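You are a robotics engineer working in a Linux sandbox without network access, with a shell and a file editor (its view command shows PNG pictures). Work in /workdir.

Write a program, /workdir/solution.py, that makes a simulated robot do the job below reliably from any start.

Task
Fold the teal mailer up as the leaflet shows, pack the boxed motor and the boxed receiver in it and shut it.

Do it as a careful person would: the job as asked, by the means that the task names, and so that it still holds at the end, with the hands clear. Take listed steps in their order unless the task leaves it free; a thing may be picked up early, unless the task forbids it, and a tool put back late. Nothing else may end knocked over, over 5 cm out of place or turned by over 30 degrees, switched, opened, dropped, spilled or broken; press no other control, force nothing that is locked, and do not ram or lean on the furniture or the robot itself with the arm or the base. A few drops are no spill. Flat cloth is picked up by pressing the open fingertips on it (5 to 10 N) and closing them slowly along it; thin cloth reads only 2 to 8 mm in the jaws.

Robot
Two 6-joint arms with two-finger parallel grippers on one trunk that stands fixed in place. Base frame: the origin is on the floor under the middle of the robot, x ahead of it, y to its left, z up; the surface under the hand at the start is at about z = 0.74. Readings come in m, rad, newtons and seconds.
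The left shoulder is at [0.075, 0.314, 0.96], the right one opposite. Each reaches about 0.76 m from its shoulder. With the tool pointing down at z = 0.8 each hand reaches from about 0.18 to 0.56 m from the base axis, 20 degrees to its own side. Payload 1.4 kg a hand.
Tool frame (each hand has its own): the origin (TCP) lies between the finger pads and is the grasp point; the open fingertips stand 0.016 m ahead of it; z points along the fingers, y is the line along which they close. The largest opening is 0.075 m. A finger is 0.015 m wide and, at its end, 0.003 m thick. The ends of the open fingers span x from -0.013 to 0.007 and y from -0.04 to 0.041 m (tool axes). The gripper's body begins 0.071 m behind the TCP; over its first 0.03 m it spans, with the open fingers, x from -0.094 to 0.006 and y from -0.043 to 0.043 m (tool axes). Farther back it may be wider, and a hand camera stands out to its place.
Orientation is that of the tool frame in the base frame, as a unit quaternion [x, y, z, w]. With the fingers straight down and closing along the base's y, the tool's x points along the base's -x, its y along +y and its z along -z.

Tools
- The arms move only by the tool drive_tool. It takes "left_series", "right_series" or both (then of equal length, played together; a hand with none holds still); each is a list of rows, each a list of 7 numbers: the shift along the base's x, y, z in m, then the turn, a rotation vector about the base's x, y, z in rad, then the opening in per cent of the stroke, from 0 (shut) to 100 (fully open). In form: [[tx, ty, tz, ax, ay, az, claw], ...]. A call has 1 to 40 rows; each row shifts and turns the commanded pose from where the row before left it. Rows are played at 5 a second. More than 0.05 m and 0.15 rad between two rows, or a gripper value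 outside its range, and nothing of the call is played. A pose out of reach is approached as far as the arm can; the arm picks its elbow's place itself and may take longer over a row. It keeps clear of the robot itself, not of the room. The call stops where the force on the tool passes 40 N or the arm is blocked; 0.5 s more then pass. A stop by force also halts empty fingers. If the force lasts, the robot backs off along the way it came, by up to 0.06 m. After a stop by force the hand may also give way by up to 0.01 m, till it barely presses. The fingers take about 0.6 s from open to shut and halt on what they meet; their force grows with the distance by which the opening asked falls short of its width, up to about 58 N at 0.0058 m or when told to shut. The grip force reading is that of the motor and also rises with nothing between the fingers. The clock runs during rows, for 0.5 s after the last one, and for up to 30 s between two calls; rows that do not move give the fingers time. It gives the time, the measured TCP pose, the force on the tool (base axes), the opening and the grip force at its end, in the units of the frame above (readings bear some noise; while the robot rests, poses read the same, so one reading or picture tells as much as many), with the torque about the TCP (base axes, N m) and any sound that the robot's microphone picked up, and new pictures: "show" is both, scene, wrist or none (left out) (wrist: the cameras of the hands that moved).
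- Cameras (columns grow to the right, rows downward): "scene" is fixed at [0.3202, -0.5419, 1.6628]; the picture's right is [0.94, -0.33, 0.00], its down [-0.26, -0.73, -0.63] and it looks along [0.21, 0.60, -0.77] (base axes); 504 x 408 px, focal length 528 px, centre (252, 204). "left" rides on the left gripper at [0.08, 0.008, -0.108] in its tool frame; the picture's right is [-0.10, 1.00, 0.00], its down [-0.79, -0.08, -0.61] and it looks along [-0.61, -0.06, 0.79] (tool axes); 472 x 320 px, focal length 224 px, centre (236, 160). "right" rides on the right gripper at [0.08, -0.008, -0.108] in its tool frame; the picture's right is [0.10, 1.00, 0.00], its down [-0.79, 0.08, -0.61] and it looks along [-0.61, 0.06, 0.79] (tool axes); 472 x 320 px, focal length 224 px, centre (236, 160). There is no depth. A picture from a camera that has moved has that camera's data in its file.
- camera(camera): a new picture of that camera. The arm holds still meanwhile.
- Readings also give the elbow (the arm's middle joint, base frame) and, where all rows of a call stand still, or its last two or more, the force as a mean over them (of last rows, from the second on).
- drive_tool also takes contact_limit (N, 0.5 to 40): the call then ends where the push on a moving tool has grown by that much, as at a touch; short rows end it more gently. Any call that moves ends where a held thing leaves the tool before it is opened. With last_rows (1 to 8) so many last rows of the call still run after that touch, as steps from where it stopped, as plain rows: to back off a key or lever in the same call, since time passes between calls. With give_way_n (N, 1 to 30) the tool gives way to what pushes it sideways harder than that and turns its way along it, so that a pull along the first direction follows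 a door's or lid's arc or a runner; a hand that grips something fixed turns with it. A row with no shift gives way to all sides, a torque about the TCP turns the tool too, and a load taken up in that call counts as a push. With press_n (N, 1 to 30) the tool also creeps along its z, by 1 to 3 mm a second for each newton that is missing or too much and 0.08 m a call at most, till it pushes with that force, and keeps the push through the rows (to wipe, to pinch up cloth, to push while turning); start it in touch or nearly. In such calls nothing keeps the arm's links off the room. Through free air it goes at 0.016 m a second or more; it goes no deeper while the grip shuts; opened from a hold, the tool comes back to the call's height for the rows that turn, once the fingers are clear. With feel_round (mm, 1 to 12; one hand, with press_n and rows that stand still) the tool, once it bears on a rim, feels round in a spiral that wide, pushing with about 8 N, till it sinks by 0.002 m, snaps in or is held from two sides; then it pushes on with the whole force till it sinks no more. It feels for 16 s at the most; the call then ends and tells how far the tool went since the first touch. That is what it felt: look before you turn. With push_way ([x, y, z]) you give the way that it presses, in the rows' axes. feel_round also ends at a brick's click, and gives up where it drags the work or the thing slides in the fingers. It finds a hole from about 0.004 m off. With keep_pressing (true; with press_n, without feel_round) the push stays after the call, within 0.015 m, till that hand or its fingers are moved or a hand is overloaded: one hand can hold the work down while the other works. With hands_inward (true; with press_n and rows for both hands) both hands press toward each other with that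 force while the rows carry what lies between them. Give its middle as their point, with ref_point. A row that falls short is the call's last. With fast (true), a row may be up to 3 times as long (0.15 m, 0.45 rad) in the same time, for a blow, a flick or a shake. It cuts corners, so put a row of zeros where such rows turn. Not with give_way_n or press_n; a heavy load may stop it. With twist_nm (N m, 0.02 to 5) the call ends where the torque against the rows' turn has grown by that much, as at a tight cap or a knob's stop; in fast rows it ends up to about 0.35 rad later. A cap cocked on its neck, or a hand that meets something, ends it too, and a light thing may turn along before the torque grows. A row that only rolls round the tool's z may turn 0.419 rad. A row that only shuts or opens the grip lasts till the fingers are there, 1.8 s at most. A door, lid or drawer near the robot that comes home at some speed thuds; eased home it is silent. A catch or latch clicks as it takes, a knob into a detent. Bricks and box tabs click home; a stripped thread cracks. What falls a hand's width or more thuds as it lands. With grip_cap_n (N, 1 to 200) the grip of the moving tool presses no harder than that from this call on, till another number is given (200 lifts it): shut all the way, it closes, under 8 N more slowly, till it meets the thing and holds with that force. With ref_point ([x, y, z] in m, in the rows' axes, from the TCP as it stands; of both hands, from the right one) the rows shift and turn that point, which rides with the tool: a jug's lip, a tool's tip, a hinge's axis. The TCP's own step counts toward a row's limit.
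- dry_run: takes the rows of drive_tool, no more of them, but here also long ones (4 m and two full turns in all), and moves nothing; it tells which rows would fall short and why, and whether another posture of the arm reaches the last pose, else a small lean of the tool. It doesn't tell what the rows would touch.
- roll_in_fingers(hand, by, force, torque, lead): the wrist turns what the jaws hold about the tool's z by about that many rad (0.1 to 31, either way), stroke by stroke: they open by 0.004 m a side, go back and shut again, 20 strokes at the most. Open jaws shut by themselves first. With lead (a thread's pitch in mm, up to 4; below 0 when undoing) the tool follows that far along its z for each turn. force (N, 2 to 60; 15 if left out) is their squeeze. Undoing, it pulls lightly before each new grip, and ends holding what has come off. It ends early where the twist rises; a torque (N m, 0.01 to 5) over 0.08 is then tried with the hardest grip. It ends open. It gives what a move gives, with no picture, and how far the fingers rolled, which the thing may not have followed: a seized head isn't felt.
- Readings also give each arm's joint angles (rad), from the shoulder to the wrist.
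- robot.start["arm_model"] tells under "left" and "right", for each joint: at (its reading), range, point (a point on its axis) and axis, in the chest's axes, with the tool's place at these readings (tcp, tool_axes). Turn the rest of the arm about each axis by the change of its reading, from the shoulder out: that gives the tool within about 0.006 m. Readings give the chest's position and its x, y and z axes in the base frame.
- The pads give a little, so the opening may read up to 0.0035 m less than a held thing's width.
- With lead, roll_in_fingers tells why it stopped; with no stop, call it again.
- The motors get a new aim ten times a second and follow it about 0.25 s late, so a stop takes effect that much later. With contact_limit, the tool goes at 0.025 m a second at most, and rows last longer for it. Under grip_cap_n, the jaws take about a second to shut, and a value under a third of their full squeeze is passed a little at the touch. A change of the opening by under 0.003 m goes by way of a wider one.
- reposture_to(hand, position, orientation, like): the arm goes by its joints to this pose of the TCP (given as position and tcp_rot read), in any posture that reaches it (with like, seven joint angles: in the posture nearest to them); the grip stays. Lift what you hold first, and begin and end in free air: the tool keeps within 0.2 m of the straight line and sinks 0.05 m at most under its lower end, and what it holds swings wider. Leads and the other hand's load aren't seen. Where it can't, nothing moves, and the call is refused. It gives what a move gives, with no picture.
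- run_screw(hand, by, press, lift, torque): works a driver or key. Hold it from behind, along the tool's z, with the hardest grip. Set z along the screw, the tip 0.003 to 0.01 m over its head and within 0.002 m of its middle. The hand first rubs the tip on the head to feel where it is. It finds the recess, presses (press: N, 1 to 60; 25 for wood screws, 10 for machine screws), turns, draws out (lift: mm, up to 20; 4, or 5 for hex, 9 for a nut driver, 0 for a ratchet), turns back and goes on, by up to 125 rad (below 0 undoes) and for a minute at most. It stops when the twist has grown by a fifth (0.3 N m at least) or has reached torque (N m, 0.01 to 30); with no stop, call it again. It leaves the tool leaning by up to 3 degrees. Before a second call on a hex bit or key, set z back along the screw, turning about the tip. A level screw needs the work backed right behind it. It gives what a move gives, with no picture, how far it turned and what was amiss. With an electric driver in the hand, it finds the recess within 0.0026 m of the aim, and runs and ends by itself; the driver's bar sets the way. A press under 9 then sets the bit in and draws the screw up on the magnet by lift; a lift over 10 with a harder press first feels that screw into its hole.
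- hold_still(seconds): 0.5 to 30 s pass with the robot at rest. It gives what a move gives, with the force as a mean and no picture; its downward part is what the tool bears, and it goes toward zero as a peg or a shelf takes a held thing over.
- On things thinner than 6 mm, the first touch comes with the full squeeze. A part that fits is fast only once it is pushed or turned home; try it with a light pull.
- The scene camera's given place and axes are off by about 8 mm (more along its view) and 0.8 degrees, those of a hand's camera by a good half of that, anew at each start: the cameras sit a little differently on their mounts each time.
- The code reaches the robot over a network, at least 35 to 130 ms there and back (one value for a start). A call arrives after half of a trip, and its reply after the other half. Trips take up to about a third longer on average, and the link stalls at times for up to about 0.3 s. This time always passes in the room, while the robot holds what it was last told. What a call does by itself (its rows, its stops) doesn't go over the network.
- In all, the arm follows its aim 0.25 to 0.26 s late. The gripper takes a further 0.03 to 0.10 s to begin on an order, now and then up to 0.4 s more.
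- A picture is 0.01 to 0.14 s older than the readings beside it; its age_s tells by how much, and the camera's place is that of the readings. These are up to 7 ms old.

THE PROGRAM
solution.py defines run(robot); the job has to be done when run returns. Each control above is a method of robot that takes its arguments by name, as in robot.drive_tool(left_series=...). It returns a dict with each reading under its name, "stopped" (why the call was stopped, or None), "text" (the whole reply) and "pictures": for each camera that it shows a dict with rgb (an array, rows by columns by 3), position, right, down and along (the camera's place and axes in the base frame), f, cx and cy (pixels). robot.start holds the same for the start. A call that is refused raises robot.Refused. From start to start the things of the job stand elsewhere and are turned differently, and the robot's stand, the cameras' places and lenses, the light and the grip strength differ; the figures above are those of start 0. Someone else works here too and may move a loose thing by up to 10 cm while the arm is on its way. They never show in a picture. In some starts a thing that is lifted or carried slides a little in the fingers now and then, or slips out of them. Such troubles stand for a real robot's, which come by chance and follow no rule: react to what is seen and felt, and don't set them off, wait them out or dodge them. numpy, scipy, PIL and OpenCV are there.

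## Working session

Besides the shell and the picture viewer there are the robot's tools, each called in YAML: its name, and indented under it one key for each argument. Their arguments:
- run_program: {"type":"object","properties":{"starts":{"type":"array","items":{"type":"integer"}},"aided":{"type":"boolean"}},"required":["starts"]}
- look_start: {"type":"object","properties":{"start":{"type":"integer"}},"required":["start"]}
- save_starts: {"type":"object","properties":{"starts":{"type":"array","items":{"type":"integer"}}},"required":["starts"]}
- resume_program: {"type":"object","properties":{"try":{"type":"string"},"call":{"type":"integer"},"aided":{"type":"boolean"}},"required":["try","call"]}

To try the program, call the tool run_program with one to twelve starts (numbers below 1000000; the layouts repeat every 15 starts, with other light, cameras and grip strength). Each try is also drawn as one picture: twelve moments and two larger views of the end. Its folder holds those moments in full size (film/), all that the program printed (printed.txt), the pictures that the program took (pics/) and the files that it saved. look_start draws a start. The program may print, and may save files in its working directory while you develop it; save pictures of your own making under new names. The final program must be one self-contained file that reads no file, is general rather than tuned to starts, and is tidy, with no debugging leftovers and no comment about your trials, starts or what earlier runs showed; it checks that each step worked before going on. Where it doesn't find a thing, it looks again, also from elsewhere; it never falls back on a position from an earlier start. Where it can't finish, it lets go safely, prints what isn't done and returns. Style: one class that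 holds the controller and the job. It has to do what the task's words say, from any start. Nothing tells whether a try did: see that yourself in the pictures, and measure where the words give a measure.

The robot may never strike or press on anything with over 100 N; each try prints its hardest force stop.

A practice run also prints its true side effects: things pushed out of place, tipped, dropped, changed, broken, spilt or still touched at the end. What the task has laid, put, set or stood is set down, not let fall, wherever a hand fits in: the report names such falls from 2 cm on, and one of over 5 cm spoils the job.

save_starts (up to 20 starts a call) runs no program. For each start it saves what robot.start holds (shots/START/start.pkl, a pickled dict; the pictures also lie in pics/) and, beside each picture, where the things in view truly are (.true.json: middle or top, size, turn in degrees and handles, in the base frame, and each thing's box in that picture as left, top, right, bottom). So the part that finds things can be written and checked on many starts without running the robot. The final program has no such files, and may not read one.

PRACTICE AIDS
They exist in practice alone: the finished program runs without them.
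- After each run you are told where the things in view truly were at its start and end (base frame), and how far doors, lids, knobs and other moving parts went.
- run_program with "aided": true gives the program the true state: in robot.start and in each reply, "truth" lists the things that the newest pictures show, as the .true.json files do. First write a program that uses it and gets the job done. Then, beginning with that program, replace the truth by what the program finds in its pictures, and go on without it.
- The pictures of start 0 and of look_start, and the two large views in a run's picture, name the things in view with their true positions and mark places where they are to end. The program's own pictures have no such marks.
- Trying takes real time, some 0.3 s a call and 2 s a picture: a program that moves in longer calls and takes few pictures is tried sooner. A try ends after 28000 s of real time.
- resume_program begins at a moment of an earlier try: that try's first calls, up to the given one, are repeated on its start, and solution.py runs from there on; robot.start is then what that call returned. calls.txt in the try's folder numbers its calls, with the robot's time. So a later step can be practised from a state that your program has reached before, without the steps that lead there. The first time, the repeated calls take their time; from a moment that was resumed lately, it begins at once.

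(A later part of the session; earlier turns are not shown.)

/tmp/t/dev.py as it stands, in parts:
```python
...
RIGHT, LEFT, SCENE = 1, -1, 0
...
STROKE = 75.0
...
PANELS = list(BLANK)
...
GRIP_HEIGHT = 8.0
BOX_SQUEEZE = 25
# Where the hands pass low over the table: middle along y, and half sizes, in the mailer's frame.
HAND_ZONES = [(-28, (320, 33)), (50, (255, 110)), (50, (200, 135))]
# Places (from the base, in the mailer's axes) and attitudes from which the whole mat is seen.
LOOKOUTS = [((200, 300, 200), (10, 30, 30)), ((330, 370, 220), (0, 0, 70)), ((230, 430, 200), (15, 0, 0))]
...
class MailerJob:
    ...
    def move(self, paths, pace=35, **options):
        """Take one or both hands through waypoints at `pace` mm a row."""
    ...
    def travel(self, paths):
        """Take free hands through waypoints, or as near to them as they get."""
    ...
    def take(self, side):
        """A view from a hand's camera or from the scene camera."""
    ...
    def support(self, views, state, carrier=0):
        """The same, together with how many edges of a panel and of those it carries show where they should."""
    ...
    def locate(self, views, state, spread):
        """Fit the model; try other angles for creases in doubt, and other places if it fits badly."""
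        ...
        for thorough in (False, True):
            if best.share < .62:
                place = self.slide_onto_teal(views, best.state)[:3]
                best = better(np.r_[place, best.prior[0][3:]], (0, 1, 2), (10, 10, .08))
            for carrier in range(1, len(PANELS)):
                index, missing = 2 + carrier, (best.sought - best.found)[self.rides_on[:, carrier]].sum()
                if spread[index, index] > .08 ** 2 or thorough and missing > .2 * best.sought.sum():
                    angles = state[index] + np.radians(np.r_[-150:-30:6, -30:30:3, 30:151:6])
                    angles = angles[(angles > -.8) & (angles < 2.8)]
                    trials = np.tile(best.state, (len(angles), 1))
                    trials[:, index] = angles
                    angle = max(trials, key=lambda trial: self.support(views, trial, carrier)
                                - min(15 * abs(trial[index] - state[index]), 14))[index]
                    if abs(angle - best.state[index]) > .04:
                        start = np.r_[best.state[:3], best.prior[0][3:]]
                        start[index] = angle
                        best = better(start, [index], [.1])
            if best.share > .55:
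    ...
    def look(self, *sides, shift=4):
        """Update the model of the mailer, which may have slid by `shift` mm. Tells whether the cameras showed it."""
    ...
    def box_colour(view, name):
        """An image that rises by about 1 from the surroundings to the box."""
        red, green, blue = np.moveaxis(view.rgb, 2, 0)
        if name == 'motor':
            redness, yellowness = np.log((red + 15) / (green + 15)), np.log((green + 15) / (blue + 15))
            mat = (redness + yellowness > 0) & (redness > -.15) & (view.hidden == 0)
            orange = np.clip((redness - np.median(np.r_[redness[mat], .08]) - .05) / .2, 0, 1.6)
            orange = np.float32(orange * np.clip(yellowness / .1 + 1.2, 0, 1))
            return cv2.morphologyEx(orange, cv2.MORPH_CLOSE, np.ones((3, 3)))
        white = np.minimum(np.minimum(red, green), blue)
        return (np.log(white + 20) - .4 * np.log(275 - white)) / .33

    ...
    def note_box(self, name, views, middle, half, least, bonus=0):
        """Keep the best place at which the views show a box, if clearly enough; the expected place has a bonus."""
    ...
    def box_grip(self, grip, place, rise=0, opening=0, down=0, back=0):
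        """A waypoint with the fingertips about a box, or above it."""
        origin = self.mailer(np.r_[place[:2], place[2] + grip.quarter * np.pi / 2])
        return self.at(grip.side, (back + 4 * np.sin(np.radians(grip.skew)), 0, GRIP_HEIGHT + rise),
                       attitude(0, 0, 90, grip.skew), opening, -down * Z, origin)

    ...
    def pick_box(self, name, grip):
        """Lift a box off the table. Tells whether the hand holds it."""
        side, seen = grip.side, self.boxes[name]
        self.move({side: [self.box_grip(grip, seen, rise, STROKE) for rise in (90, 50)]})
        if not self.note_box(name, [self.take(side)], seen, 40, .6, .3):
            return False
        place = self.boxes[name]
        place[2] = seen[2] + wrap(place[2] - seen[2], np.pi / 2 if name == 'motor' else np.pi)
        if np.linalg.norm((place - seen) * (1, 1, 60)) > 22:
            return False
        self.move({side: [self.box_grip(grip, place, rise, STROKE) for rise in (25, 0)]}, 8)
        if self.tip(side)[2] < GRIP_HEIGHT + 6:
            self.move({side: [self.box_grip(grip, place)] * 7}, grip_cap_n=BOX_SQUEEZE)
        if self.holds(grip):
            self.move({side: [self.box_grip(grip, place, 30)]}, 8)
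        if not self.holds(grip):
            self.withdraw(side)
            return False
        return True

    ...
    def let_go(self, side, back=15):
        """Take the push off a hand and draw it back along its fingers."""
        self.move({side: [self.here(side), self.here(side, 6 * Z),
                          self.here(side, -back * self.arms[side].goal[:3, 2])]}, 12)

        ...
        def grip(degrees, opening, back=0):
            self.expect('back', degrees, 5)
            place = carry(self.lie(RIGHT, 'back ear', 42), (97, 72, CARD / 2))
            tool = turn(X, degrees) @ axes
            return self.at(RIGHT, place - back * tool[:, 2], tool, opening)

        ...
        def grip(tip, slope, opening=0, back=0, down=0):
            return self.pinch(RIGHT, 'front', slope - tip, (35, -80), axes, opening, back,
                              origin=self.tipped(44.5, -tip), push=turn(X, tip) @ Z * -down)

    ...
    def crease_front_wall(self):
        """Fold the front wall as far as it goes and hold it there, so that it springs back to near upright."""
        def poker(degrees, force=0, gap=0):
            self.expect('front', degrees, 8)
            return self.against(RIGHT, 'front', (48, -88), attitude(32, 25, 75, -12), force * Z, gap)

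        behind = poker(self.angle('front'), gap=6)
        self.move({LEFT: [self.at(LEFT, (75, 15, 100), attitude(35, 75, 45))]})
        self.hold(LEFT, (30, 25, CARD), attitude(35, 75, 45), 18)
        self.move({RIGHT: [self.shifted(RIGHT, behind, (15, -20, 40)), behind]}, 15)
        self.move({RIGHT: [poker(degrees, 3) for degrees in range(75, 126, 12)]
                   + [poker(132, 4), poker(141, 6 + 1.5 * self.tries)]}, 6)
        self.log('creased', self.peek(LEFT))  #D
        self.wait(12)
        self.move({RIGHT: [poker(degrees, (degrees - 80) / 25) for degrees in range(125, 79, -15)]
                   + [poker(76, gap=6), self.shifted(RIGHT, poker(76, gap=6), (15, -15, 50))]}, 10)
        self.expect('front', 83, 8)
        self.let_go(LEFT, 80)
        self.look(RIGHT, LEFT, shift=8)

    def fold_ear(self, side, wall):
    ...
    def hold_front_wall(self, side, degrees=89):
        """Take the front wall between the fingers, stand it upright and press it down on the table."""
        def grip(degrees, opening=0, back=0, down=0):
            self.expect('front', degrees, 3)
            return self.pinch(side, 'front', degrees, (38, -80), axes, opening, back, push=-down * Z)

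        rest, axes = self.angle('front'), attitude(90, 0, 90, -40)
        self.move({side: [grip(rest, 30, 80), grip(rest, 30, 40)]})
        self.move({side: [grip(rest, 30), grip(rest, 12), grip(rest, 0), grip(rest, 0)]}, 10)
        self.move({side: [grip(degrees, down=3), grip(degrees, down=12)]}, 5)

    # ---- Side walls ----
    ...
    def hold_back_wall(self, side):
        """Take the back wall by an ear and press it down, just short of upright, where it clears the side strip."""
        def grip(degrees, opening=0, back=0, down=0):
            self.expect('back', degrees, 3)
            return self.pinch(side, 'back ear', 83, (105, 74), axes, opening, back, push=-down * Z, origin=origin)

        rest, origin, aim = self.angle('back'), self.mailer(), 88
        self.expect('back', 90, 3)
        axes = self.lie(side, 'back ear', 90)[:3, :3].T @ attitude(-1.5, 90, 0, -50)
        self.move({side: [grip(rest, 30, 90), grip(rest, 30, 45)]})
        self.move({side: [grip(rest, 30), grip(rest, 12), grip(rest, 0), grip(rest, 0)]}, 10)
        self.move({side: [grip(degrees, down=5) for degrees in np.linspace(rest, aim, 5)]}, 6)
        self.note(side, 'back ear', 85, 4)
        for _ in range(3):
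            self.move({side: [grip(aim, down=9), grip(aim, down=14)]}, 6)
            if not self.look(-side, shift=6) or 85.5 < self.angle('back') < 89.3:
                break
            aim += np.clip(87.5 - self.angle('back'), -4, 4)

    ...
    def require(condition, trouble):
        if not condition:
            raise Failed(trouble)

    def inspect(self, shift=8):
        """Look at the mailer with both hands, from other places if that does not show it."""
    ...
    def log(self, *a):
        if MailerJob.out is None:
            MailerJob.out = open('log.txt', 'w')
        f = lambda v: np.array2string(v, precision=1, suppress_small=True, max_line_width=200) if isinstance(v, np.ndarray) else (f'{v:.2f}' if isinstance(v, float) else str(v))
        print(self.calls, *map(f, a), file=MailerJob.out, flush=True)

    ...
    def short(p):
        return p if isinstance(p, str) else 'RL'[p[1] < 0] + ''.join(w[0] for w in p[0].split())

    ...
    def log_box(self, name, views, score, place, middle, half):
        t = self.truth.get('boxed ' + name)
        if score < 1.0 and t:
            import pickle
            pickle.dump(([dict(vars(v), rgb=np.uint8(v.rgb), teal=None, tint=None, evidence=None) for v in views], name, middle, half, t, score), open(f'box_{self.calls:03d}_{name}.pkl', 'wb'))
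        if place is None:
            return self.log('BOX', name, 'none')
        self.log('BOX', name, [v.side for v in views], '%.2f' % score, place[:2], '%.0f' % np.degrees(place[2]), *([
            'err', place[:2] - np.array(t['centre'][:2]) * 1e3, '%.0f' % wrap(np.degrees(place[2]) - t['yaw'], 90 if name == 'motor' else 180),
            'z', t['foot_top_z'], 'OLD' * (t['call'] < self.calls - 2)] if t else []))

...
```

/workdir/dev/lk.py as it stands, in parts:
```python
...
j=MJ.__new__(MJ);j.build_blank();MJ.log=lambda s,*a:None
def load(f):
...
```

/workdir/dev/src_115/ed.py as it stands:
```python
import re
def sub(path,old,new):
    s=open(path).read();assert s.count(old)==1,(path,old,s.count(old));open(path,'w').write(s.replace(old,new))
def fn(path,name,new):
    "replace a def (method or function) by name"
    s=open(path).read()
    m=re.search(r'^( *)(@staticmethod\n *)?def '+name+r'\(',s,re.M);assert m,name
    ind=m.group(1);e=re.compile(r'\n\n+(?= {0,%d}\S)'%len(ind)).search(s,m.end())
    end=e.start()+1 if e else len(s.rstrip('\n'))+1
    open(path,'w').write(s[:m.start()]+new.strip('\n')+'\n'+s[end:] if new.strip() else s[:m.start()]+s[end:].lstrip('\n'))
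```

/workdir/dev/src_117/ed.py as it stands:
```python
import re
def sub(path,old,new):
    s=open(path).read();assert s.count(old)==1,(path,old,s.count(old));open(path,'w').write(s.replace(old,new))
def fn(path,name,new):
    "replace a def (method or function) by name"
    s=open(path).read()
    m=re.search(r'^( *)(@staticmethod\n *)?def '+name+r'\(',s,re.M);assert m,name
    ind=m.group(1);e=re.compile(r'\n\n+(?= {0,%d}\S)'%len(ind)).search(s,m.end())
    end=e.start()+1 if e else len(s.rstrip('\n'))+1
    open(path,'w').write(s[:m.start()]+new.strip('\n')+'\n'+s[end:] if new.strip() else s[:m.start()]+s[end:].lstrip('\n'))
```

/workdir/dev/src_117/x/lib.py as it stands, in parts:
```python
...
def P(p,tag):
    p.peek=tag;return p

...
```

View /workdir/pics/a.png

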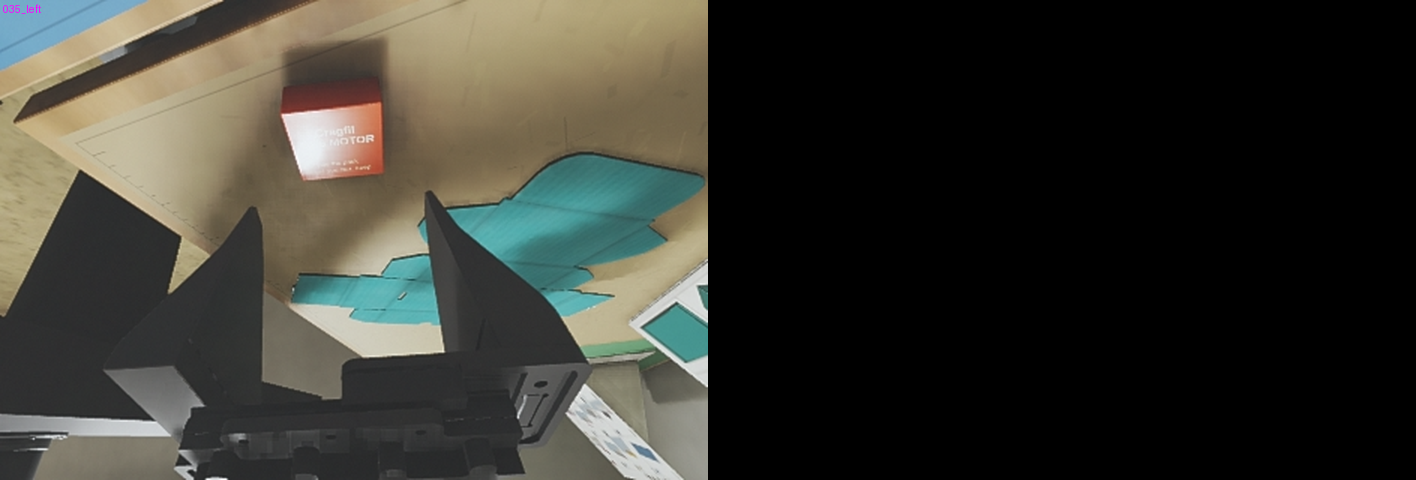

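```bash
cd /workdir/src; python3 - <<'E'
from ed import *
sub('4_boxes.py',"""            return cv2.morphologyEx(orange, cv2.MORPH_CLOSE, np.ones((3, 3)))
""","""            within = np.zeros(red.shape, np.uint8)
            for outline in cv2.findContours(np.uint8(orange > .6), cv2.RETR_EXTERNAL, cv2.CHAIN_APPROX_SIMPLE)[0]:
                if np.ptp(outline, axis=0).max() < 130:
                    cv2.fillConvexPoly(within, cv2.convexHull(outline), 1)
            glare = np.float32(within * (red > 205) * (yellowness < .15))
            return cv2.morphologyEx(np.maximum(orange, glare), cv2.MORPH_CLOSE, np.ones((3, 3)))
""")
sub('4_boxes.py',"""        self.move({side: [self.box_grip(grip, seen, rise, STROKE) for rise in (90, 50)]})
        if not self.note_box(name, [self.take(side)], seen, 40, .6, .3):
            return False
""","""        self.move({side: [self.box_grip(grip, seen, 90, STROKE)]})
        for rise, back in BOX_VIEWS:
            self.travel({side: [self.box_grip(grip, seen, rise, STROKE, back=back)]})
            if self.note_box(name, [self.take(side)], seen, 40, .6, .3):
                break
        else:
            return False
""")
sub('4_boxes.py',"for rise in (25, 0)]}, 8)","for rise in (40, 25, 0)]}, 8)")
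sub('0_head.py',"BOX_SQUEEZE = 25\n","BOX_SQUEEZE = 25\n# From how far above and behind its grip a box is looked at; glare may hide it from one place.\nBOX_VIEWS = [(50, 0), (95, 35), (70, -35)]\n")
sub('2_see.py',"""                    angles = angles[(angles > -.8) & (angles < 2.8)]
""","""                    curls = PANELS[carrier][0] in ('top', 'inner')
                    angles = angles[(angles > -.8) & (angles < (2.8 if curls else max(1.85, state[index] + .1)))]
""")
sub('6_walls.py',"""        self.let_go(LEFT, 80)
        self.look(RIGHT, LEFT, shift=8)
""","""        self.let_go(LEFT, 80)
        self.inspect()
""")
sub('6_walls.py',"""        self.move({side: [grip(degrees, down=3), grip(degrees, down=12)]}, 5)
""","""        self.log('front held', self.arms[side].width)  #D
        self.require(self.arms[side].width > 1.2, 'the fingers missed the front wall')
        self.move({side: [grip(degrees, down=3), grip(degrees, down=12)]}, 5)
""")
sub('7_sides.py',"""        self.move({side: [grip(degrees, down=5) for degrees in np.linspace(rest, aim, 5)]}, 6)
""","""        self.log('back held', self.arms[side].width)  #D
        self.require(self.arms[side].width > 1.2, 'the fingers missed the back ear')
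        self.move({side: [grip(degrees, down=5) for degrees in np.linspace(rest, aim, 5)]}, 6)
""")
sub('dev.py',"if score < 1.0 and t:","if score < 1.0:")
E
cat 4_lay.py 3_cal.py; OUT=/tmp/t/dev.py ./mk.py; ./mk.py; cd ..; python3 dev/replay.py 117_start304 | tail -3; grep BOX /tmp/t/rp304/log.txt; cat dev/lk.py | head -14
```

```text
    # ---- Laying things out ----

    def find_blank(self, views=None):
        """Look for the flat blank all over the mat."""
        for number in range(2 * len(LOOKOUTS)):
            views = views or self.survey(number)
            start = self.search(views, np.r_[450, 0, 0, self.state[3:]], 280, range(0, 360, 6))
            for view in views:
                view.doubt = view.doubt * (3 if self.sightings else 10)
            spread = np.diag(np.r_[100, 100, .01, [1e-6] * (len(PANELS) - 1)])
            fit = self.fit(views, start, spread, widths=(16, 12, 8, 5, 3, 2, 1.2, .8))
            self.log('found', fit.state[:2], np.degrees(fit.state[2]), fit.share, fit.sought.sum(), self.peek())  #D
            if fit.share > .6:
                self.state[:3], self.spread[:3, :3] = fit.state[:3], np.diag([9, 9, 4e-4])
                self.spread[:3, 3:], self.spread[3:, :3] = 0, 0
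                for arm in self.arms.values():
                    arm.goal = self.true_pose(arm, arm.wanted)
                return
            views = None
        raise Failed('the blank is nowhere to be seen')

    def map_mat(self, views):
        """Find how far the bare mat goes, and choose where on it the mailer is to be folded."""
        votes = 0
        for view in views:
            near, farther = (cv2.dilate(self.silhouette(view, self.state), np.ones((size, size))) for size in (13, 35))
            red, _, blue = np.moveaxis(view.rgb, 2, 0)
            warmth, seen = (red - blue) / (red + blue + 10), (near == 0) & (view.hidden == 0)
            if (seen & (farther > 0)).sum() > 200:
                usual = np.median(warmth[seen & (farther > 0)])
                cold = np.where(warmth < .45 * usual, 1, -1) * seen
                votes = votes + usual * self.from_above(view, cold, (500, 0), 500, 5, 0)
        foreign = np.uint8((votes > 0) & (np.arange(201) > 86)[:, None])
        foreign = cv2.morphologyEx(foreign, cv2.MORPH_CLOSE, np.ones((7, 7)))
        foreign = cv2.morphologyEx(foreign, cv2.MORPH_OPEN, np.ones((15, 15)))
        for flank in (foreign[:, 45::-1], foreign[:, 155:]):
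            flank |= np.maximum.accumulate(flank[87:120].mean(0) > .4)
        self.room_map = 5 * cv2.distanceTransform(1 - foreign, cv2.DIST_L2, 5)
        outline = np.c_[self.edge_points, np.zeros(len(self.edge_points))]
        for x in range(405, 345, -5):
            self.target = (x, 0)
            if self.room(carry(self.square_frame(self.target), outline)).min() > 12:
                break
        self.log('target', self.target, 'room', self.room(np.array([[450, 0], [530, 230], [530, -230]])))  #D
        cv2.imwrite('room.png', np.uint8(np.dstack([foreign * 255, np.clip(votes * 300 + 128, 0, 255), np.clip(self.room_map, 0, 255)]))[::-1, ::-1])  #D

    def room(self, points):
        """How far points on the mat are from its far and side ends and from the leaflet."""
        return self.sample(self.room_map, (points[:, 1::-1] + (500, 0)) / 5)

    def next_stroke(self, state):
        """The frame about the blank's middle, and where the next stroke is to take it: x, y and yaw."""
        now = np.r_[carry(self.mailer(state), BLANK_MIDDLE)[:2], state[2]]
        final = carry(self.square_frame(self.target), BLANK_MIDDLE)[:2]
        swing = wrap(-np.pi / 2 - state[2], 2 * np.pi)
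        if abs(swing) > .45:
            places = final - np.outer(np.arange(0, 61, 5), (1, 0))
            final = places[np.argmax(np.minimum(self.room(places), 228))]
            cramped = self.room(now[None])[0] < 215 and np.linalg.norm(now[:2] - final) > 25
            swing = 0 if cramped else np.clip(swing, -1.05, 1.05)
        return now, np.r_[final, now[2] + swing]

    def state_about(self, middle):
        """The state in which the blank's middle is at x, y and yaw."""
        return np.r_[carry(self.mailer(middle), -BLANK_MIDDLE)[:2], middle[2], self.state[3:]]

    def merit(self, name, spots):
        """By how much a box at each spot would be in the way of the blank, the hands or other things (0 or below)."""
        local = carry(np.linalg.inv(self.square_frame(self.target)), np.c_[spots, np.full(len(spots), TABLE)])
        gaps = [np.linalg.norm(np.maximum(np.abs(local[:, :2] - (0, y)) - half, 0), axis=1) - 30
                for y, half in HAND_ZONES]
        gaps += [np.linalg.norm(spots - place[:2], axis=1) - 100
                 for other, place in self.boxes.items() if other != name]
        outline, state = np.c_[self.edge_points, np.zeros(len(self.edge_points))][::3], self.state
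        for _ in range(6 if self.angle('back') < 30 else 0):
            for middle in np.linspace(*self.next_stroke(state), 8):
                state = self.state_about(middle)
                swept = carry(self.mailer(state), outline)[:, :2]
                gaps.append(2 * np.linalg.norm(spots[:, None] - swept, axis=2).min(1) - 90)
        return np.minimum(np.min(gaps, axis=0), 0)

    def in_nook(self, side, nook, axes, middle, gap=0, height=0):
        """A waypoint with the shut fingertips in a nook of the blank, whose middle is at x, y and yaw."""
        seat = carry(self.mailer(self.state_about(middle)), (*nook[:2], 0) + gap * turn(Z, nook[2]) @ X)
        return self.at(side, (height + self.ahead(axes, Z)) * Z, axes, origin=self.square_frame(seat))

    def choose_nooks(self, start, end):
        """Each hand's nook and attitude for a stroke, so that the hands stay side by side."""
        def slant(pair):
            line = np.arctan2(pair[0][1] - pair[1][1], pair[0][0] - pair[1][0])
            return max(abs(wrap(line + middle[2] + np.pi / 2, 2 * np.pi)) for middle in (start, end))

        for pair in sorted((pair[::order] for pair in NOOKS for order in (1, -1)), key=slant)[:3]:
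            holds = {side: (nook, axes) for side, nook in zip(HANDS, pair)
                     for axes in (attitude(*angles) for angles in NOOK_ATTITUDES[::-1])
                     if all(self.reachable(side, self.in_nook(side, nook, axes, middle, 18, height))
                            for middle in (start, end) for height in (0, 50))}
            if len(holds) == 2 and slant(pair) < 1.1:
                return holds
        return None

    def skim(self, paths):
        """Lead fingertips along the table, bearing on it just hard enough to stay down."""
        def tip(side):
            return self.true_pose(self.arms[side], self.arms[side].joints)[:3, 3]

        extra, table = {side: -1.2 * Z for side in paths}, {side: tip(side)[2] for side in paths}
        for points in zip(*paths.values()):
            for side, point in zip(paths, points):
                point.pose[2, 3], point.push = table[side], point.push + extra[side]
            self.move({side: [point] for side, point in zip(paths, points)}, 5)
            for side, point in zip(paths, points):
                miss = point.pose[:3, 3] - tip(side)
                self.log('  skim', side, miss, extra[side], self.felt(side)) if self.verbose2 else 0  #D
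                self.require(np.linalg.norm(miss) < 45, 'a hand is held up')
                table[side] += min(.15, -miss[2])
                relief = .25 * miss[2] - .2 if miss[2] < -.8 else .05 * max(0, np.linalg.norm(miss) - 4)
                extra[side] = np.clip(extra[side] + np.r_[.05 * miss[:2], relief], (-2.5, -2.5, -3.5), (2.5, 2.5, 1.5))

    def slide_blank(self):
        """Take the flat blank between both hands' fingertips and slide it a stroke towards the target."""
        def finger(side, share, gap, height=0, down=0, squeeze=0, drag=0):
            point, *others = (self.in_nook(hand, *holds[hand], start + (end - start) * (share + later), gap, height)
                              for hand, later in ((side, 0), (side, .01), (-side, 0)))
            way, across = ((other.pose - point.pose)[:3, 3] for other in others)
            point.push = drag * way / (np.linalg.norm(way) + .1) + squeeze * across / np.linalg.norm(across) - down * Z
            return point

        def fingers(*steps):
            return {side: [finger(side, *step) for step in steps] for side in HANDS}

        start, goal = self.next_stroke(self.state)
        for part in ((1, 1, 1), (1, 1, .5), (1, 1, 0), (.5, .5, 0)):
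            end = start + (goal - start) * part
            holds = self.choose_nooks(start, end)
            if holds:
                break
        self.require(holds, 'the blank is out of reach')
        self.log('stroke', start, end, [h[0] for h in holds.values()], np.array([np.degrees(np.arccos(-h[1][2, 2])) for h in holds.values()]))  #D
        self.move(fingers((0, 18, 50), (0, 18, 10)))
        self.move(fingers((0, 18, 0), (0, 18, 0, 3)), 4)
        count = 2 + int(np.linalg.norm((end - start) * (1, 1, 170)) / 13)
        self.skim(fingers(*[(0, gap, 0, 0, 1.2) for gap in (11, 5, 0, 0)],
                          *[(min(1, number / count), 0, 0, 0, .8, .9) for number in range(1, count + 3)]))
        self.move(fingers((1, 1, 0, .5), (1, 10, 3), (1, 16, 15)), 5)
        origin = self.square_frame(end)
        self.move({side: [self.here(side, 35 * Z), self.at(side, (100, -70, 100), attitude(20, 40, 20), origin=origin)]
                   for side in HANDS})
        self.state = self.state_about(end)
        self.find_blank([self.take(side) for side in HANDS])
        self.log('STROKE ERR', (self.next_stroke(self.state)[0] - end) * (1, 1, 57.3), 'of', (end - start) * (1, 1, 57.3))  #D

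    def squareness(self):
        """By how many mm the blank lies within its tolerance of the target."""
        start, end = self.next_stroke(self.state)
        return 10 - max(170 * abs(end[2] - start[2]), np.linalg.norm(end[:2] - start[:2]))
    # ---- Learning the arms' and cameras' errors from the flat blank ----

    def sight(self, view, rough):
        """Place a hand's camera against the flat blank, for the calibration."""
        view.doubt = np.r_[[15] * 3, [.05] * 3] if rough else np.r_[[5] * 3, [.02] * 3]
        still = np.eye(len(self.state)) * 1e-10
        state = self.search([view], self.state, 60, range(-9, 10, 3)) if rough else self.state
        fit = self.fit([view], state, still, widths=(16, 12, 8, 8, 5, 5, 3, 2, 1.2, .8, .8))
        if fit.share < .85: self.log('sight', view.side, fit.share, fit.sought.sum(), view.twist[:3], view.twist[3:] * 1e3)  #D
        if fit.share > .75 and fit.found.sum() > 70:
            noise = np.linalg.inv(fit.certainty) + np.diag(np.r_[[.7] * 3, [.0025] * 3] ** 2)
            self.sightings[-1].append((view.side, view.joints, np.linalg.cholesky(np.linalg.inv(noise)).T,
                                       np.linalg.inv(self.mailer(state)) @ self.camera_of(view)))

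    def tip_corners(self, width):
        return np.array([(TIP_CORNER + Y * width / 2) * (1, sign, 1) for sign in (1, -1)])

    def find_fingertips(self, side, views):
        """The pixels of both open fingertips, in what the views of a hand have in common."""
        arm, view = self.arms[side], views[0]
        colours = np.array([each.rgb[..., ::2] - each.rgb[..., 1:2] for each in views])
        colourful = np.sort(np.linalg.norm(colours, axis=3), axis=0)[-(len(views) + 1) // 2:].mean(0)
        local = carry(np.linalg.inv(arm.mount), self.tip_corners(arm.width))
        found, guesses = [], view.centre + view.focal * local[:, :2] / local[:, 2:]
        for guess in guesses:
            corner = np.int32(guess) - (30, 30)
            patch = cv2.resize(colourful[corner[1]:, corner[0]:][:70, :60], None, fx=4, fy=4)
            grey = np.uint8(patch < (np.percentile(patch, 3) + np.percentile(patch, 60)) / 2)
            grey = cv2.morphologyEx(grey, cv2.MORPH_OPEN, np.ones((3, 3)))
            _, labels, stats, _ = cv2.connectedComponentsWithStats(grey)
            if len(stats) < 2:
                return None
            rows, columns = np.nonzero(labels == 1 + np.argmax(stats[1:, cv2.CC_STAT_AREA]))
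            found.append(corner + np.array([columns[rows < rows.min() + 8].mean() + .5, rows.min()]) / 4 - .5)
        found = np.array(found)
        self.log('tips', side, found.ravel(), np.diff(found - guesses, axis=0))  #D
        if (np.abs(np.diff(found - guesses, axis=0)) > (10, 4)).any():
            return None
        return (found - view.centre) / view.focal, arm.width

    def solve_errors(self):
        """The arms' errors, and the blank's places, that explain all sightings best. Gives the worst misfit."""
        def sighting(side, joints, weight, camera, values):
            arm, errors = self.arms[side], values[:count]
            seen = self.mailer(values[count:]) @ camera @ np.linalg.inv(self.wrist_camera(arm, np.eye(4), errors))
            return weight @ twist_between(self.true_pose(arm, joints, errors), seen)

        def fingertips(side, rays, width, errors):
            camera = self.wrist_camera(self.arms[side], np.eye(4), errors)
            local = carry(np.linalg.inv(camera), self.tip_corners(width))
            return (local[:, :2] / local[:, 2:] - rays).ravel() / .0015

        count = len(ERROR_SPREAD)
        own = {RIGHT: np.arange(count), LEFT: count + np.arange(count)}
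        terms = [(partial(fingertips, side, *seen), own[side]) for side, seen in self.fingertips.items() if seen]
        for place, sightings in enumerate(self.sightings):
            terms += [(partial(sighting, *seen), np.r_[own[seen[0]], 2 * count + 3 * place + np.arange(3)])
                      for seen in sightings]
        values = np.concatenate([self.arms[RIGHT].errors, self.arms[LEFT].errors] + self.blank_places)
        mean = np.r_[np.zeros(2 * count), values[2 * count:]]
        spread = np.r_[ERROR_SPREAD, ERROR_SPREAD, [30, 30, .1] * len(self.sightings)]
        for tolerance in (1e3, 30, 6, 6):
            matrix, vector = np.eye(len(values)), (mean - values) / spread
            worst = 0
            for term, used in terms:
                misfit = term(values[used])
                slopes = np.array([term(values[used] + step) - misfit for step in np.diag(spread[used] * 1e-3)]) * 1e3
                weight = 1 / (1 + misfit @ misfit / tolerance ** 2)
                matrix[np.ix_(used, used)] += weight * slopes @ slopes.T
                vector[used] -= weight * slopes @ misfit
                worst = max(worst, np.linalg.norm(misfit))
            values = values + spread * np.linalg.solve(matrix, vector)
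        for side, arm in self.arms.items():
            arm.errors = values[own[side]]
            arm.goal = self.true_pose(arm, arm.wanted)
        self.blank_places = list(values[2 * count:].reshape(-1, 3))
        self.state[:3] = self.blank_places[-1]
        self.log('solved', worst, np.sqrt(np.mean((values / spread)[:2 * count] ** 2)), self.state[:2], np.degrees(self.state[2]))  #D
        return worst

    def square_frame(self, place):
        """A frame on the table that lies as the mailer's does when its lid is farthest from the robot."""
        return self.mailer(np.r_[place[:2], -np.pi / 2])

    def reachable(self, side, point):
        try:
            joints = self.joints_for(self.arms[side], point.pose, USUAL_POSTURE)
        except Failed:
            return False
        return .5 < joints[2] < 2.65 and self.trunk_room(self.arms[side], joints) > 12

    def gather_sightings(self, viewpoints):
        """Take both hands' cameras round the flat blank."""
        origin = self.square_frame(carry(self.mailer(), BLANK_MIDDLE))
        self.sightings.append([])
        self.blank_places.append(self.state[:3].copy())
        views = {side: [] for side in HANDS}
        for number, (place, angles) in enumerate(viewpoints):
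            points = {side: self.at(side, place, attitude(*angles), STROKE, origin=origin) for side in HANDS}
            points = {side: [point] for side, point in points.items() if self.reachable(side, point)}
            self.travel(points)
            for side in points:
                views[side].append(self.take(side))
                self.sight(views[side][-1], rough=len(views[side]) < 3)
            if number < 2:
                self.solve_errors()
        for side in HANDS:
            if len(views[side]) > 2 and not self.fingertips.get(side):
                self.fingertips[side] = self.find_fingertips(side, views[side])

    def calibrate(self, viewpoints):
        """Look at the flat blank from several places and learn where hands and cameras truly are."""
        errors, fingertips = [arm.errors for arm in self.arms.values()], dict(self.fingertips)
        for tolerance in (5, 5, 8):
            self.gather_sightings(viewpoints)
            fewest = min(sum(seen[0] == side for seen in self.sightings[-1]) for side in HANDS)
            if self.solve_errors() < tolerance and fewest > 1:
                break
            del self.sightings[-1], self.blank_places[-1]
            self.arms[RIGHT].errors, self.arms[LEFT].errors = errors
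            self.fingertips = dict(fingertips)
            self.find_blank()
        else:
            raise Failed('the hand cameras do not agree on where the blank is')
        view = self.take(SCENE)
        view.doubt = np.r_[[12] * 3, [.015] * 3]
        if self.fit([view], self.state, np.eye(len(self.state)) * 1e-10).share > .6:
            self.scene_error = self.scene_error + view.twist

out of step at 32 drive_tool ['move', 'travel', 'pick_box', 'shift_box']
28 BOX motor [0, 1, -1] 1.00 [434.8 206.5] 78
28 BOX receiver [0, 1, -1] 1.00 [ 497.9 -450.1] 91
30 BOX motor [-1] 1.25 [434.1 208.7] 77
#!/usr/bin/env python3
"""evaluate truth-free look on saved looks: lk.py [glob]"""
import sys,os,glob,pickle,time,numpy as np,runpy
from types import SimpleNamespace
os.environ['OUT']='/tmp/lk_sol.py';os.system('/workdir/src/mk.py >/dev/null')
G=runpy.run_path('/tmp/lk_sol.py');MJ=G['MailerJob'];P=G['PANELS']
j=MJ.__new__(MJ);j.build_blank();MJ.log=lambda s,*a:None
def load(f):
    vs,state,spread,true=pickle.load(open(f,'rb'));views=[]
    for v in vs:
        v=SimpleNamespace(**v);v.rgb=v.rgb.astype(np.float32)
        if hasattr(MJ,'tint_view'): MJ.tint_view(v)
        else:
            red,green,blue=np.moveaxis(v.rgb,2,0)
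```

```bash
cd /workdir/src; python3 - <<'E'
from ed import *
sub('4_boxes.py',"""        self.move({side: [self.box_grip(grip, seen, 90, STROKE)]})
        for rise, back in BOX_VIEWS:
            self.travel({side: [self.box_grip(grip, seen, rise, STROKE, back=back)]})
""","""        for rise, back in BOX_VIEWS:
            self.travel({side: [self.box_grip(grip, seen, 90, STROKE), self.box_grip(grip, seen, rise, STROKE, 0, back)]})
""")
E
OUT=/tmp/t/dev.py ./mk.py; ./mk.py; cd ..; python3 dev/replay.py 117_start304 | tail -3; grep BOX /tmp/t/rp304/log.txt; time python3 dev/bx2.py motor; python3 dev/lint.py | head
```

```text
out of step at 34 drive_tool ['move', 'withdraw', 'pick_box', 'shift_box']
28 BOX motor [0, 1, -1] 1.00 [434.8 206.5] 78
28 BOX receiver [0, 1, -1] 1.00 [ 497.9 -450.1] 91
30 BOX motor [-1] 1.25 [434.1 208.7] 77
32 BOX motor [-1] 1.08 [430.9 209.7] 76
158 true pct [0.32 0.35 0.73 0.84 0.95] false pct [0.27 0.46 0.49 0.71] yaw err [1.2 3.3 6.6]
real	0m13.502s
user	0m21.073s
sys	0m1.751s
Traceback (most recent call last):
  File "/workdir/dev/lint.py", line 2, in <module>
    s=open(sys.argv[1]).read();top=symtable.symtable(s,'f','exec');G={x.get_name() for x in top.get_symbols() if x.is_assigned() or x.is_imported() or x.is_namespace()}
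           ~~~~~~~~^^^
IndexError: list index out of range
```

View /workdir/pics/a.png

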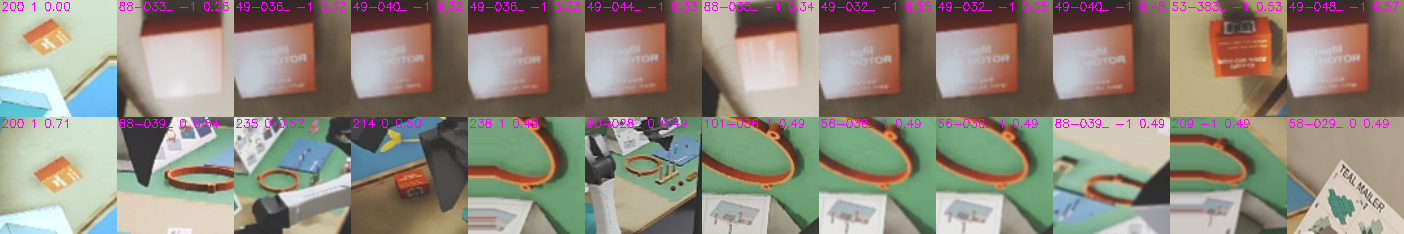

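```bash
cd /workdir/src; python3 - <<'E'
from ed import *
sub('4_boxes.py',"within * (red > 205) * (yellowness < .15)","within * (blue > 70) * (yellowness < .15) * (redness > -.1)")
sub('4_boxes.py',"np.uint8(orange > .6)","np.uint8(orange > .4)")
E
./mk.py; cd ..; python3 dev/bx2.py motor; python3 dev/lint.py solution.py | head
```

```text
158 true pct [0.54 0.71 0.77 0.89 0.98] false pct [0.31 0.47 0.5  0.7 ] yaw err [ 1.4  3.9 17.2]
unused move done
unused hand_shape sign
unused robot_mask cube
unused robot_mask tip
unused tip_corners width
unused solve_errors sighting
unused solve_errors fingertips
unused solve_errors place
unused gather_sightings origin
unused gather_sightings place
```

View /workdir/pics/a.png

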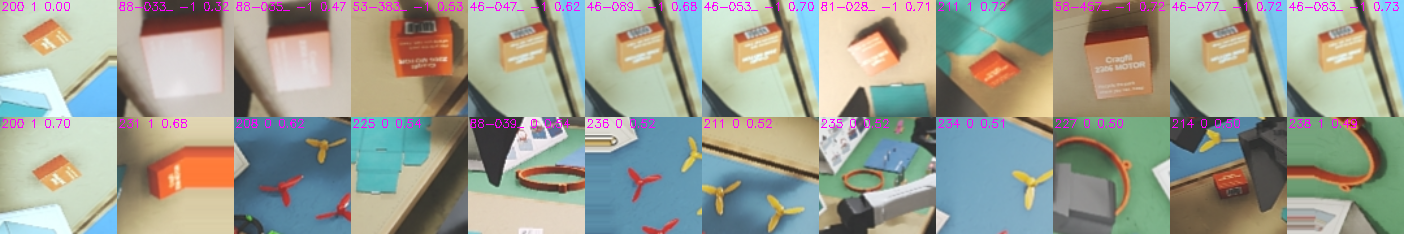

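```bash
cd /workdir/src; python3 - <<'E'
from ed import *
sub('4_boxes.py',"(yellowness < .15) * (redness > -.1)","(np.abs(yellowness - .03) < .12) * (redness > -.1)")
E
./mk.py; cd ..; python3 dev/bx2.py motor
cat > dev/mg.py <<'E'
#!/usr/bin/env python3
"mg.py glob: how clearly each look tells the creases in doubt"
import sys,pickle,glob,time,numpy as np,os
os.environ['OMP_NUM_THREADS']=os.environ['OPENBLAS_NUM_THREADS']='1'
from lk import *
from multiprocessing import Pool
import cv2;cv2.setNumThreads(1)
def one(f):
    views,state,spread,true=load(f);out=[]
    cs=[c for c in range(1,len(P)) if spread[2+c,2+c]>.08**2]
    if not cs: return []
    for v in views: v.twist=np.zeros(6)
    fit=j.locate(views,state,spread)
    for c in cs:
        i=2+c;angles=state[i]+np.radians(np.r_[-150:-30:6,-30:30:3,30:151:6]);curls=P[c][0] in('top','inner')
        angles=angles[(angles>-.8)&(angles<(2.8 if curls else max(1.85,state[i]+.1)))&(abs(angles-fit.state[i])>.25)]
        def sc(a):
            t=fit.state.copy();t[i]=a
            return j.support(views,t,c)-min(15*abs(a-state[i]),14)
        s=[sc(a) for a in angles];k=np.argmax(s)
        out.append(((j.short(P[c]),int(round(np.degrees(state[i])/10)*10),tuple(v.side for v in views),tuple(j.short(P[c]) for c in cs)[:4]),sc(fit.state[i])-s[k],np.degrees(angles[k]),np.degrees(fit.state[i]),true.get(P[c],np.nan),np.degrees(np.sqrt(fit.spread[i,i])),f))
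    return out
R=sum(Pool(int(os.environ.get('N',1))).map(one,sorted(glob.glob('/workdir/runs/%s/look_*.pkl'%sys.argv[1])),4),[])
pickle.dump(R,open('/tmp/t/mg.pkl','wb'))
for key in sorted({r[0] for r in R}):
    rs=sorted([r for r in R if r[0]==key],key=lambda r:r[1])
    if len(rs)>2: print(*key,len(rs),'margin',np.percentile([r[1] for r in rs],[0,20,50]).round(),'alt %.0f fit %.0f true %.0f'%rs[0][2:5],'sd %.1f'%np.median([r[5] for r in rs]),'maxerr %.0f'%np.nanmax([0]+[abs(r[3]-r[4]) for r in rs]),rs[0][6][14:])
E
nohup nice python3 dev/mg.py '11[4-6]_*' > /tmp/t/mg.txt 2>&1 &
```

```text
158 true pct [0.54 0.71 0.77 0.89 0.98] false pct [0.27 0.46 0.49 0.7 ] yaw err [ 1.4  3.9 17.2]
```

run_program:
  starts: [300,304,106,108,110,113,115,118,122,131]
  aided: true

```text
start 300: the program ran to its end; ended at 986 s after 484 calls; force stops 0; side effects: none; picture: runs/119_start300/film.png
truly, at the start (base frame, m): teal mailer middle [0.445, 0.081, 0.741], turned -65.0 degrees; boxed motor middle [0.509, 0.268, 0.75], turned 137.0 degrees; teal mailer inside top [0.449, 0.082, 0.743], turned -65.0 degrees; boxed receiver middle [0.626, -0.143, 0.748], turned 17.0 degrees; guard post middle [0.44, -0.46, 0.784], turned -90.0 degrees; guard post middle [0.44, -0.505, 0.784], turned -90.0 degrees; guard post middle [0.44, -0.415, 0.784], turned -90.0 degrees; red thumb nut middle [0.366, -0.455, 0.747], turned -90.0 degrees; brass spacer block middle [0.366, -0.535, 0.746], turned -87.0 degrees; red thumb nut middle [0.366, -0.403, 0.747], turned -90.0 degrees; pink drone battery middle [0.37, 0.52, 0.753], turned -93.0 degrees; stubby aerial middle [0.368, 0.61, 0.761], turned -90.0 degrees; load cell middle [0.366, -0.696, 0.753],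 turned -90.0 degrees; guard ring middle [0.584, -0.467, 0.748], turned 0.0 degrees; purple thumb nut middle [0.368, 0.663, 0.748], turned -90.0 degrees; steel bed middle [0.538, -0.695, 0.768], turned -90.0 degrees
truly, at the end (base frame, m): teal mailer right wall top middle [0.403, -0.084, 0.799], turned to 88.2 degrees (shut 90.0, open 0.0); teal mailer left wall top middle [0.382, 0.076, 0.799], turned to 88.8 degrees (shut 90.0, open 0.0); teal mailer right outer wall middle [0.404, -0.087, 0.77], turned to 89.5 degrees (shut 90.0, open 0.0); teal mailer right lid wing middle [0.406, -0.075, 0.776], turned to 88.9 degrees (shut 90.0, open 0.0); teal mailer right inner wall middle [0.403, -0.08, 0.771], turned to 91.0 degrees (shut 90.0, open 0.0); teal mailer left lid wing middle [0.387, 0.068, 0.776], turned to 89.0 degrees (shut 90.0, open 0.0); teal mailer left outer wall middle [0.382, 0.079, 0.77], turned to 89.5 degrees (shut 90.0, open 0.0); teal mailer left inner wall middle [0.383, 0.072, 0.771], turned to 90.5 degrees (shut 90.0, open 0.0); teal mailer lid middle [0.395, -0.004, 0.796], turned to 93.5 degrees (shut 90.0, open 0.0); teal mailer back wall middle [0.437, 0.002, 0.77], turned to 89.3 degrees (shut 90.0, open 0.0); teal mailer front wall middle [0.349, -0.01, 0.77], turned to 91.3 degrees (shut 90.0, open 0.0); guard post middle [0.44, -0.415, 0.784], turned -90.0 degrees; red thumb nut middle [0.366, -0.403, 0.747], turned -90.0 degrees; guard post middle [0.44, -0.46, 0.784], turned -90.0 degrees; red thumb nut middle [0.366, -0.455, 0.747], turned -90.0 degrees; guard ring middle [0.584, -0.467, 0.748], turned 0.0 degrees
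truly, parts that move: teal mailer left front ear turns from 90 (shut) to 0 (open) degrees: 0 at the start, -5.4 to 159.6 on the way, 89.3 at the end; teal mailer left inner wall turns from 90 (shut) to 0 (open) degrees: -0 at the start, -0 to 113.6 on the way, 90.5 at the end; teal mailer left wall top turns from 90 (shut) to 0 (open) degrees: -0 at the start, -0 to 90.2 on the way, 88.8 at the end; teal mailer left outer wall turns from 90 (shut) to 0 (open) degrees: 0 at the start, 0 to 91.4 on the way, 89.5 at the end; teal mailer left back ear turns from 90 (shut) to 0 (open) degrees: 0 at the start, 0 to 150 on the way, 89.3 at the end; teal mailer front wall turns from 90 (shut) to 0 (open) degrees: -0 at the start, -0 to 137.4 on the way, 91.3 at the end; teal mailer right front ear turns from 90 (shut) to 0 (open) degrees: -0 at the start, -5.4 to 155.1 on the way, 89.3 at the end; teal mailer back wall turns from 90 (shut) to 0 (open) degrees: -0 at the start, -0 to 98.8 on the way, 89.3 at the end
The mailer is folded, packed and shut.

start 304: the program ran to its end; ended at 996 s after 496 calls; force stops 0; side effects: none; picture: runs/119_start304/film.png
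truly, at the start (base frame, m): teal mailer middle [0.492, -0.094, 0.741], turned -33.0 degrees; boxed motor middle [0.445, 0.208, 0.75], turned -13.0 degrees; teal mailer inside top [0.494, -0.091, 0.743], turned -33.0 degrees; boxed receiver middle [0.5, -0.455, 0.748], turned -90.0 degrees; teal mailer left inner wall middle [0.346, 0.002, 0.741], turned to -0.0 degrees (shut 90.0, open 0.0); teal mailer left wall top middle [0.372, -0.015, 0.741], turned to -0.0 degrees (shut 90.0, open 0.0); teal mailer left outer wall middle [0.398, -0.032, 0.741], turned to -0.0 degrees (shut 90.0, open 0.0); red thumb nut middle [0.366, -0.553, 0.747], turned -90.0 degrees; teal mailer left back ear middle [0.449, 0.02, 0.741], turned to 0.0 degrees (shut 90.0, open 0.0); teal mailer left front ear middle [0.37, -0.099, 0.741], turned to -0.0 degrees (shut 90.0, open 0.0); red thumb nut middle [0.366, -0.605, 0.747], turned -90.0 degrees; guard post middle [0.44, -0.565, 0.784], turned -90.0 degrees; guard post middle [0.44, -0.61, 0.784], turned -90.0 degrees; teal mailer left lid wing middle [0.494, 0.077, 0.741], turned to 0.0 degrees (shut 90.0, open 0.0); brass spacer block middle [0.366, -0.685, 0.746], turned -87.0 degrees; guard post middle [0.44, -0.655, 0.784], turned -90.0 degrees
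truly, at the end (base frame, m): teal mailer right wall top middle [0.42, -0.091, 0.799], turned to 88.3 degrees (shut 90.0, open 0.0); teal mailer left wall top middle [0.394, 0.067, 0.799], turned to 89.5 degrees (shut 90.0, open 0.0); teal mailer right outer wall middle [0.421, -0.094, 0.77], turned to 89.5 degrees (shut 90.0, open 0.0); teal mailer right lid wing middle [0.423, -0.083, 0.776], turned to 88.9 degrees (shut 90.0, open 0.0); teal mailer right inner wall middle [0.42, -0.087, 0.771], turned to 91.0 degrees (shut 90.0, open 0.0); teal mailer left lid wing middle [0.399, 0.059, 0.776], turned to 90.9 degrees (shut 90.0, open 0.0); teal mailer left outer wall middle [0.394, 0.07, 0.77], turned to 89.5 degrees (shut 90.0, open 0.0); teal mailer left inner wall middle [0.395, 0.063, 0.771], turned to 89.8 degrees (shut 90.0, open 0.0); teal mailer lid middle [0.41, -0.012, 0.796], turned to 93.4 degrees (shut 90.0, open 0.0); teal mailer back wall middle [0.452, -0.005, 0.77], turned to 89.2 degrees (shut 90.0, open 0.0); teal mailer front wall middle [0.364, -0.019, 0.77], turned to 91.3 degrees (shut 90.0, open 0.0); yellow push-on propeller middle [0.498, 0.358, 0.748], turned -39.0 degrees; pink drone battery middle [0.37, 0.37, 0.753], turned -93.0 degrees; yellow push-on propeller middle [0.624, 0.362, 0.748], turned -8.0 degrees; stubby aerial middle [0.368, 0.46, 0.761], turned -90.0 degrees; leaflet middle [0.837, -0.11, 0.873], turned -90.0 degrees
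truly, parts that move: teal mailer left inner wall turns from 90 (shut) to 0 (open) degrees: -0 at the start, -0 to 112.4 on the way, 89.8 at the end; teal mailer left wall top turns from 90 (shut) to 0 (open) degrees: -0 at the start, -0 to 91 on the way, 89.5 at the end; teal mailer left outer wall turns from 90 (shut) to 0 (open) degrees: -0 at the start, -0 to 91.2 on the way, 89.5 at the end; teal mailer left back ear turns from 90 (shut) to 0 (open) degrees: 0 at the start, 0 to 146.1 on the way, 89.3 at the end; teal mailer left front ear turns from 90 (shut) to 0 (open) degrees: -0 at the start, -8 to 157.6 on the way, 89.3 at the end; teal mailer left lid wing turns from 90 (shut) to 0 (open) degrees: 0 at the start, 0 to 153.2 on the way, 90.9 at the end; teal mailer front wall turns from 90 (shut) to 0 (open) degrees: 0 at the start, 0 to 138.7 on the way, 91.3 at the end; teal mailer right front ear turns from 90 (shut) to 0 (open) degrees: -0 at the start, -8 to 159.8 on the way, 89.3 at the end
The mailer is folded, packed and shut.

start 106: the program ran to its end; ended at 1079 s after 544 calls; force stops 0; side effects: none; picture: runs/119_start106/film.png
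truly, at the start (base frame, m): teal mailer middle [0.394, -0.004, 0.741], turned -110.0 degrees; boxed motor middle [0.531, 0.111, 0.75], turned 156.0 degrees; teal mailer inside top [0.398, -0.006, 0.743], turned -110.0 degrees; boxed receiver middle [0.397, -0.266, 0.748], turned -132.0 degrees; pink drone battery middle [0.32, 0.42, 0.753], turned -93.0 degrees; teal mailer right wall top middle [0.346, -0.14, 0.741], turned to -0.0 degrees (shut 90.0, open 0.0); stubby aerial middle [0.318, 0.51, 0.761], turned -90.0 degrees; teal mailer right inner wall middle [0.335, -0.169, 0.741], turned to -0.0 degrees (shut 90.0, open 0.0); teal mailer right outer wall middle [0.356, -0.11, 0.741], turned to -0.0 degrees (shut 90.0, open 0.0); teal mailer right front ear middle [0.294, -0.074, 0.741], turned to -0.0 degrees (shut 90.0, open 0.0); teal mailer right back ear middle [0.428, -0.122, 0.741], turned to 0.0 degrees (shut 90.0, open 0.0); purple thumb nut middle [0.318, 0.563, 0.748], turned -90.0 degrees; teal mailer front wall middle [0.326, 0.02, 0.741], turned to 0.0 degrees (shut 90.0, open 0.0); yellow push-on propeller middle [0.448, 0.408, 0.748], turned -39.0 degrees; teal mailer back wall middle [0.463, -0.029, 0.741], turned to -0.0 degrees (shut 90.0, open 0.0); teal mailer right lid wing middle [0.498, -0.14, 0.741], turned to 0.0 degrees (shut 90.0, open 0.0)
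truly, at the end (base frame, m): teal mailer right wall top middle [0.431, -0.089, 0.799], turned to 86.9 degrees (shut 90.0, open 0.0); teal mailer left wall top middle [0.408, 0.07, 0.799], turned to 87.3 degrees (shut 90.0, open 0.0); teal mailer right lid wing middle [0.433, -0.081, 0.778], turned to 89.1 degrees (shut 90.0, open 0.0); teal mailer right outer wall middle [0.432, -0.092, 0.77], turned to 89.5 degrees (shut 90.0, open 0.0); teal mailer right inner wall middle [0.431, -0.085, 0.771], turned to 92.4 degrees (shut 90.0, open 0.0); teal mailer left lid wing middle [0.412, 0.061, 0.778], turned to 92.3 degrees (shut 90.0, open 0.0); teal mailer left outer wall middle [0.407, 0.073, 0.77], turned to 89.5 degrees (shut 90.0, open 0.0); teal mailer left inner wall middle [0.408, 0.066, 0.771], turned to 92.0 degrees (shut 90.0, open 0.0); teal mailer lid middle [0.422, -0.009, 0.798], turned to 91.5 degrees (shut 90.0, open 0.0); teal mailer back wall middle [0.464, -0.003, 0.77], turned to 89.1 degrees (shut 90.0, open 0.0); teal mailer front wall middle [0.376, -0.016, 0.77], turned to 91.3 degrees (shut 90.0, open 0.0); yellow push-on propeller middle [0.448, 0.408, 0.748], turned -39.0 degrees; leaflet middle [0.762, -0.016, 0.873], turned -98.0 degrees; pink drone battery middle [0.32, 0.42, 0.753], turned -93.0 degrees; guard post middle [0.39, -0.515, 0.784], turned -90.0 degrees; red thumb nut middle [0.316, -0.503, 0.747], turned -90.0 degrees
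truly, parts that move: teal mailer right wall top turns from 90 (shut) to 0 (open) degrees: -0 at the start, -0 to 90.7 on the way, 86.9 at the end; teal mailer right inner wall turns from 90 (shut) to 0 (open) degrees: -0 at the start, -0 to 105.8 on the way, 92.4 at the end; teal mailer right outer wall turns from 90 (shut) to 0 (open) degrees: -0 at the start, -0.1 to 90.4 on the way, 89.5 at the end; teal mailer right front ear turns from 90 (shut) to 0 (open) degrees: -0 at the start, -6.2 to 158.6 on the way, 89.3 at the end; teal mailer right back ear turns from 90 (shut) to 0 (open) degrees: 0 at the start, 0 to 144.7 on the way, 89.2 at the end; teal mailer front wall turns from 90 (shut) to 0 (open) degrees: 0 at the start, 0 to 137.8 on the way, 91.3 at the end; teal mailer back wall turns from 90 (shut) to 0 (open) degrees: -0 at the start, -0 to 99.3 on the way, 89.1 at the end; teal mailer right lid wing turns from 90 (shut) to 0 (open) degrees: 0 at the start, 0 to 149.6 on the way, 89.1 at the end
The mailer is folded, packed and shut.

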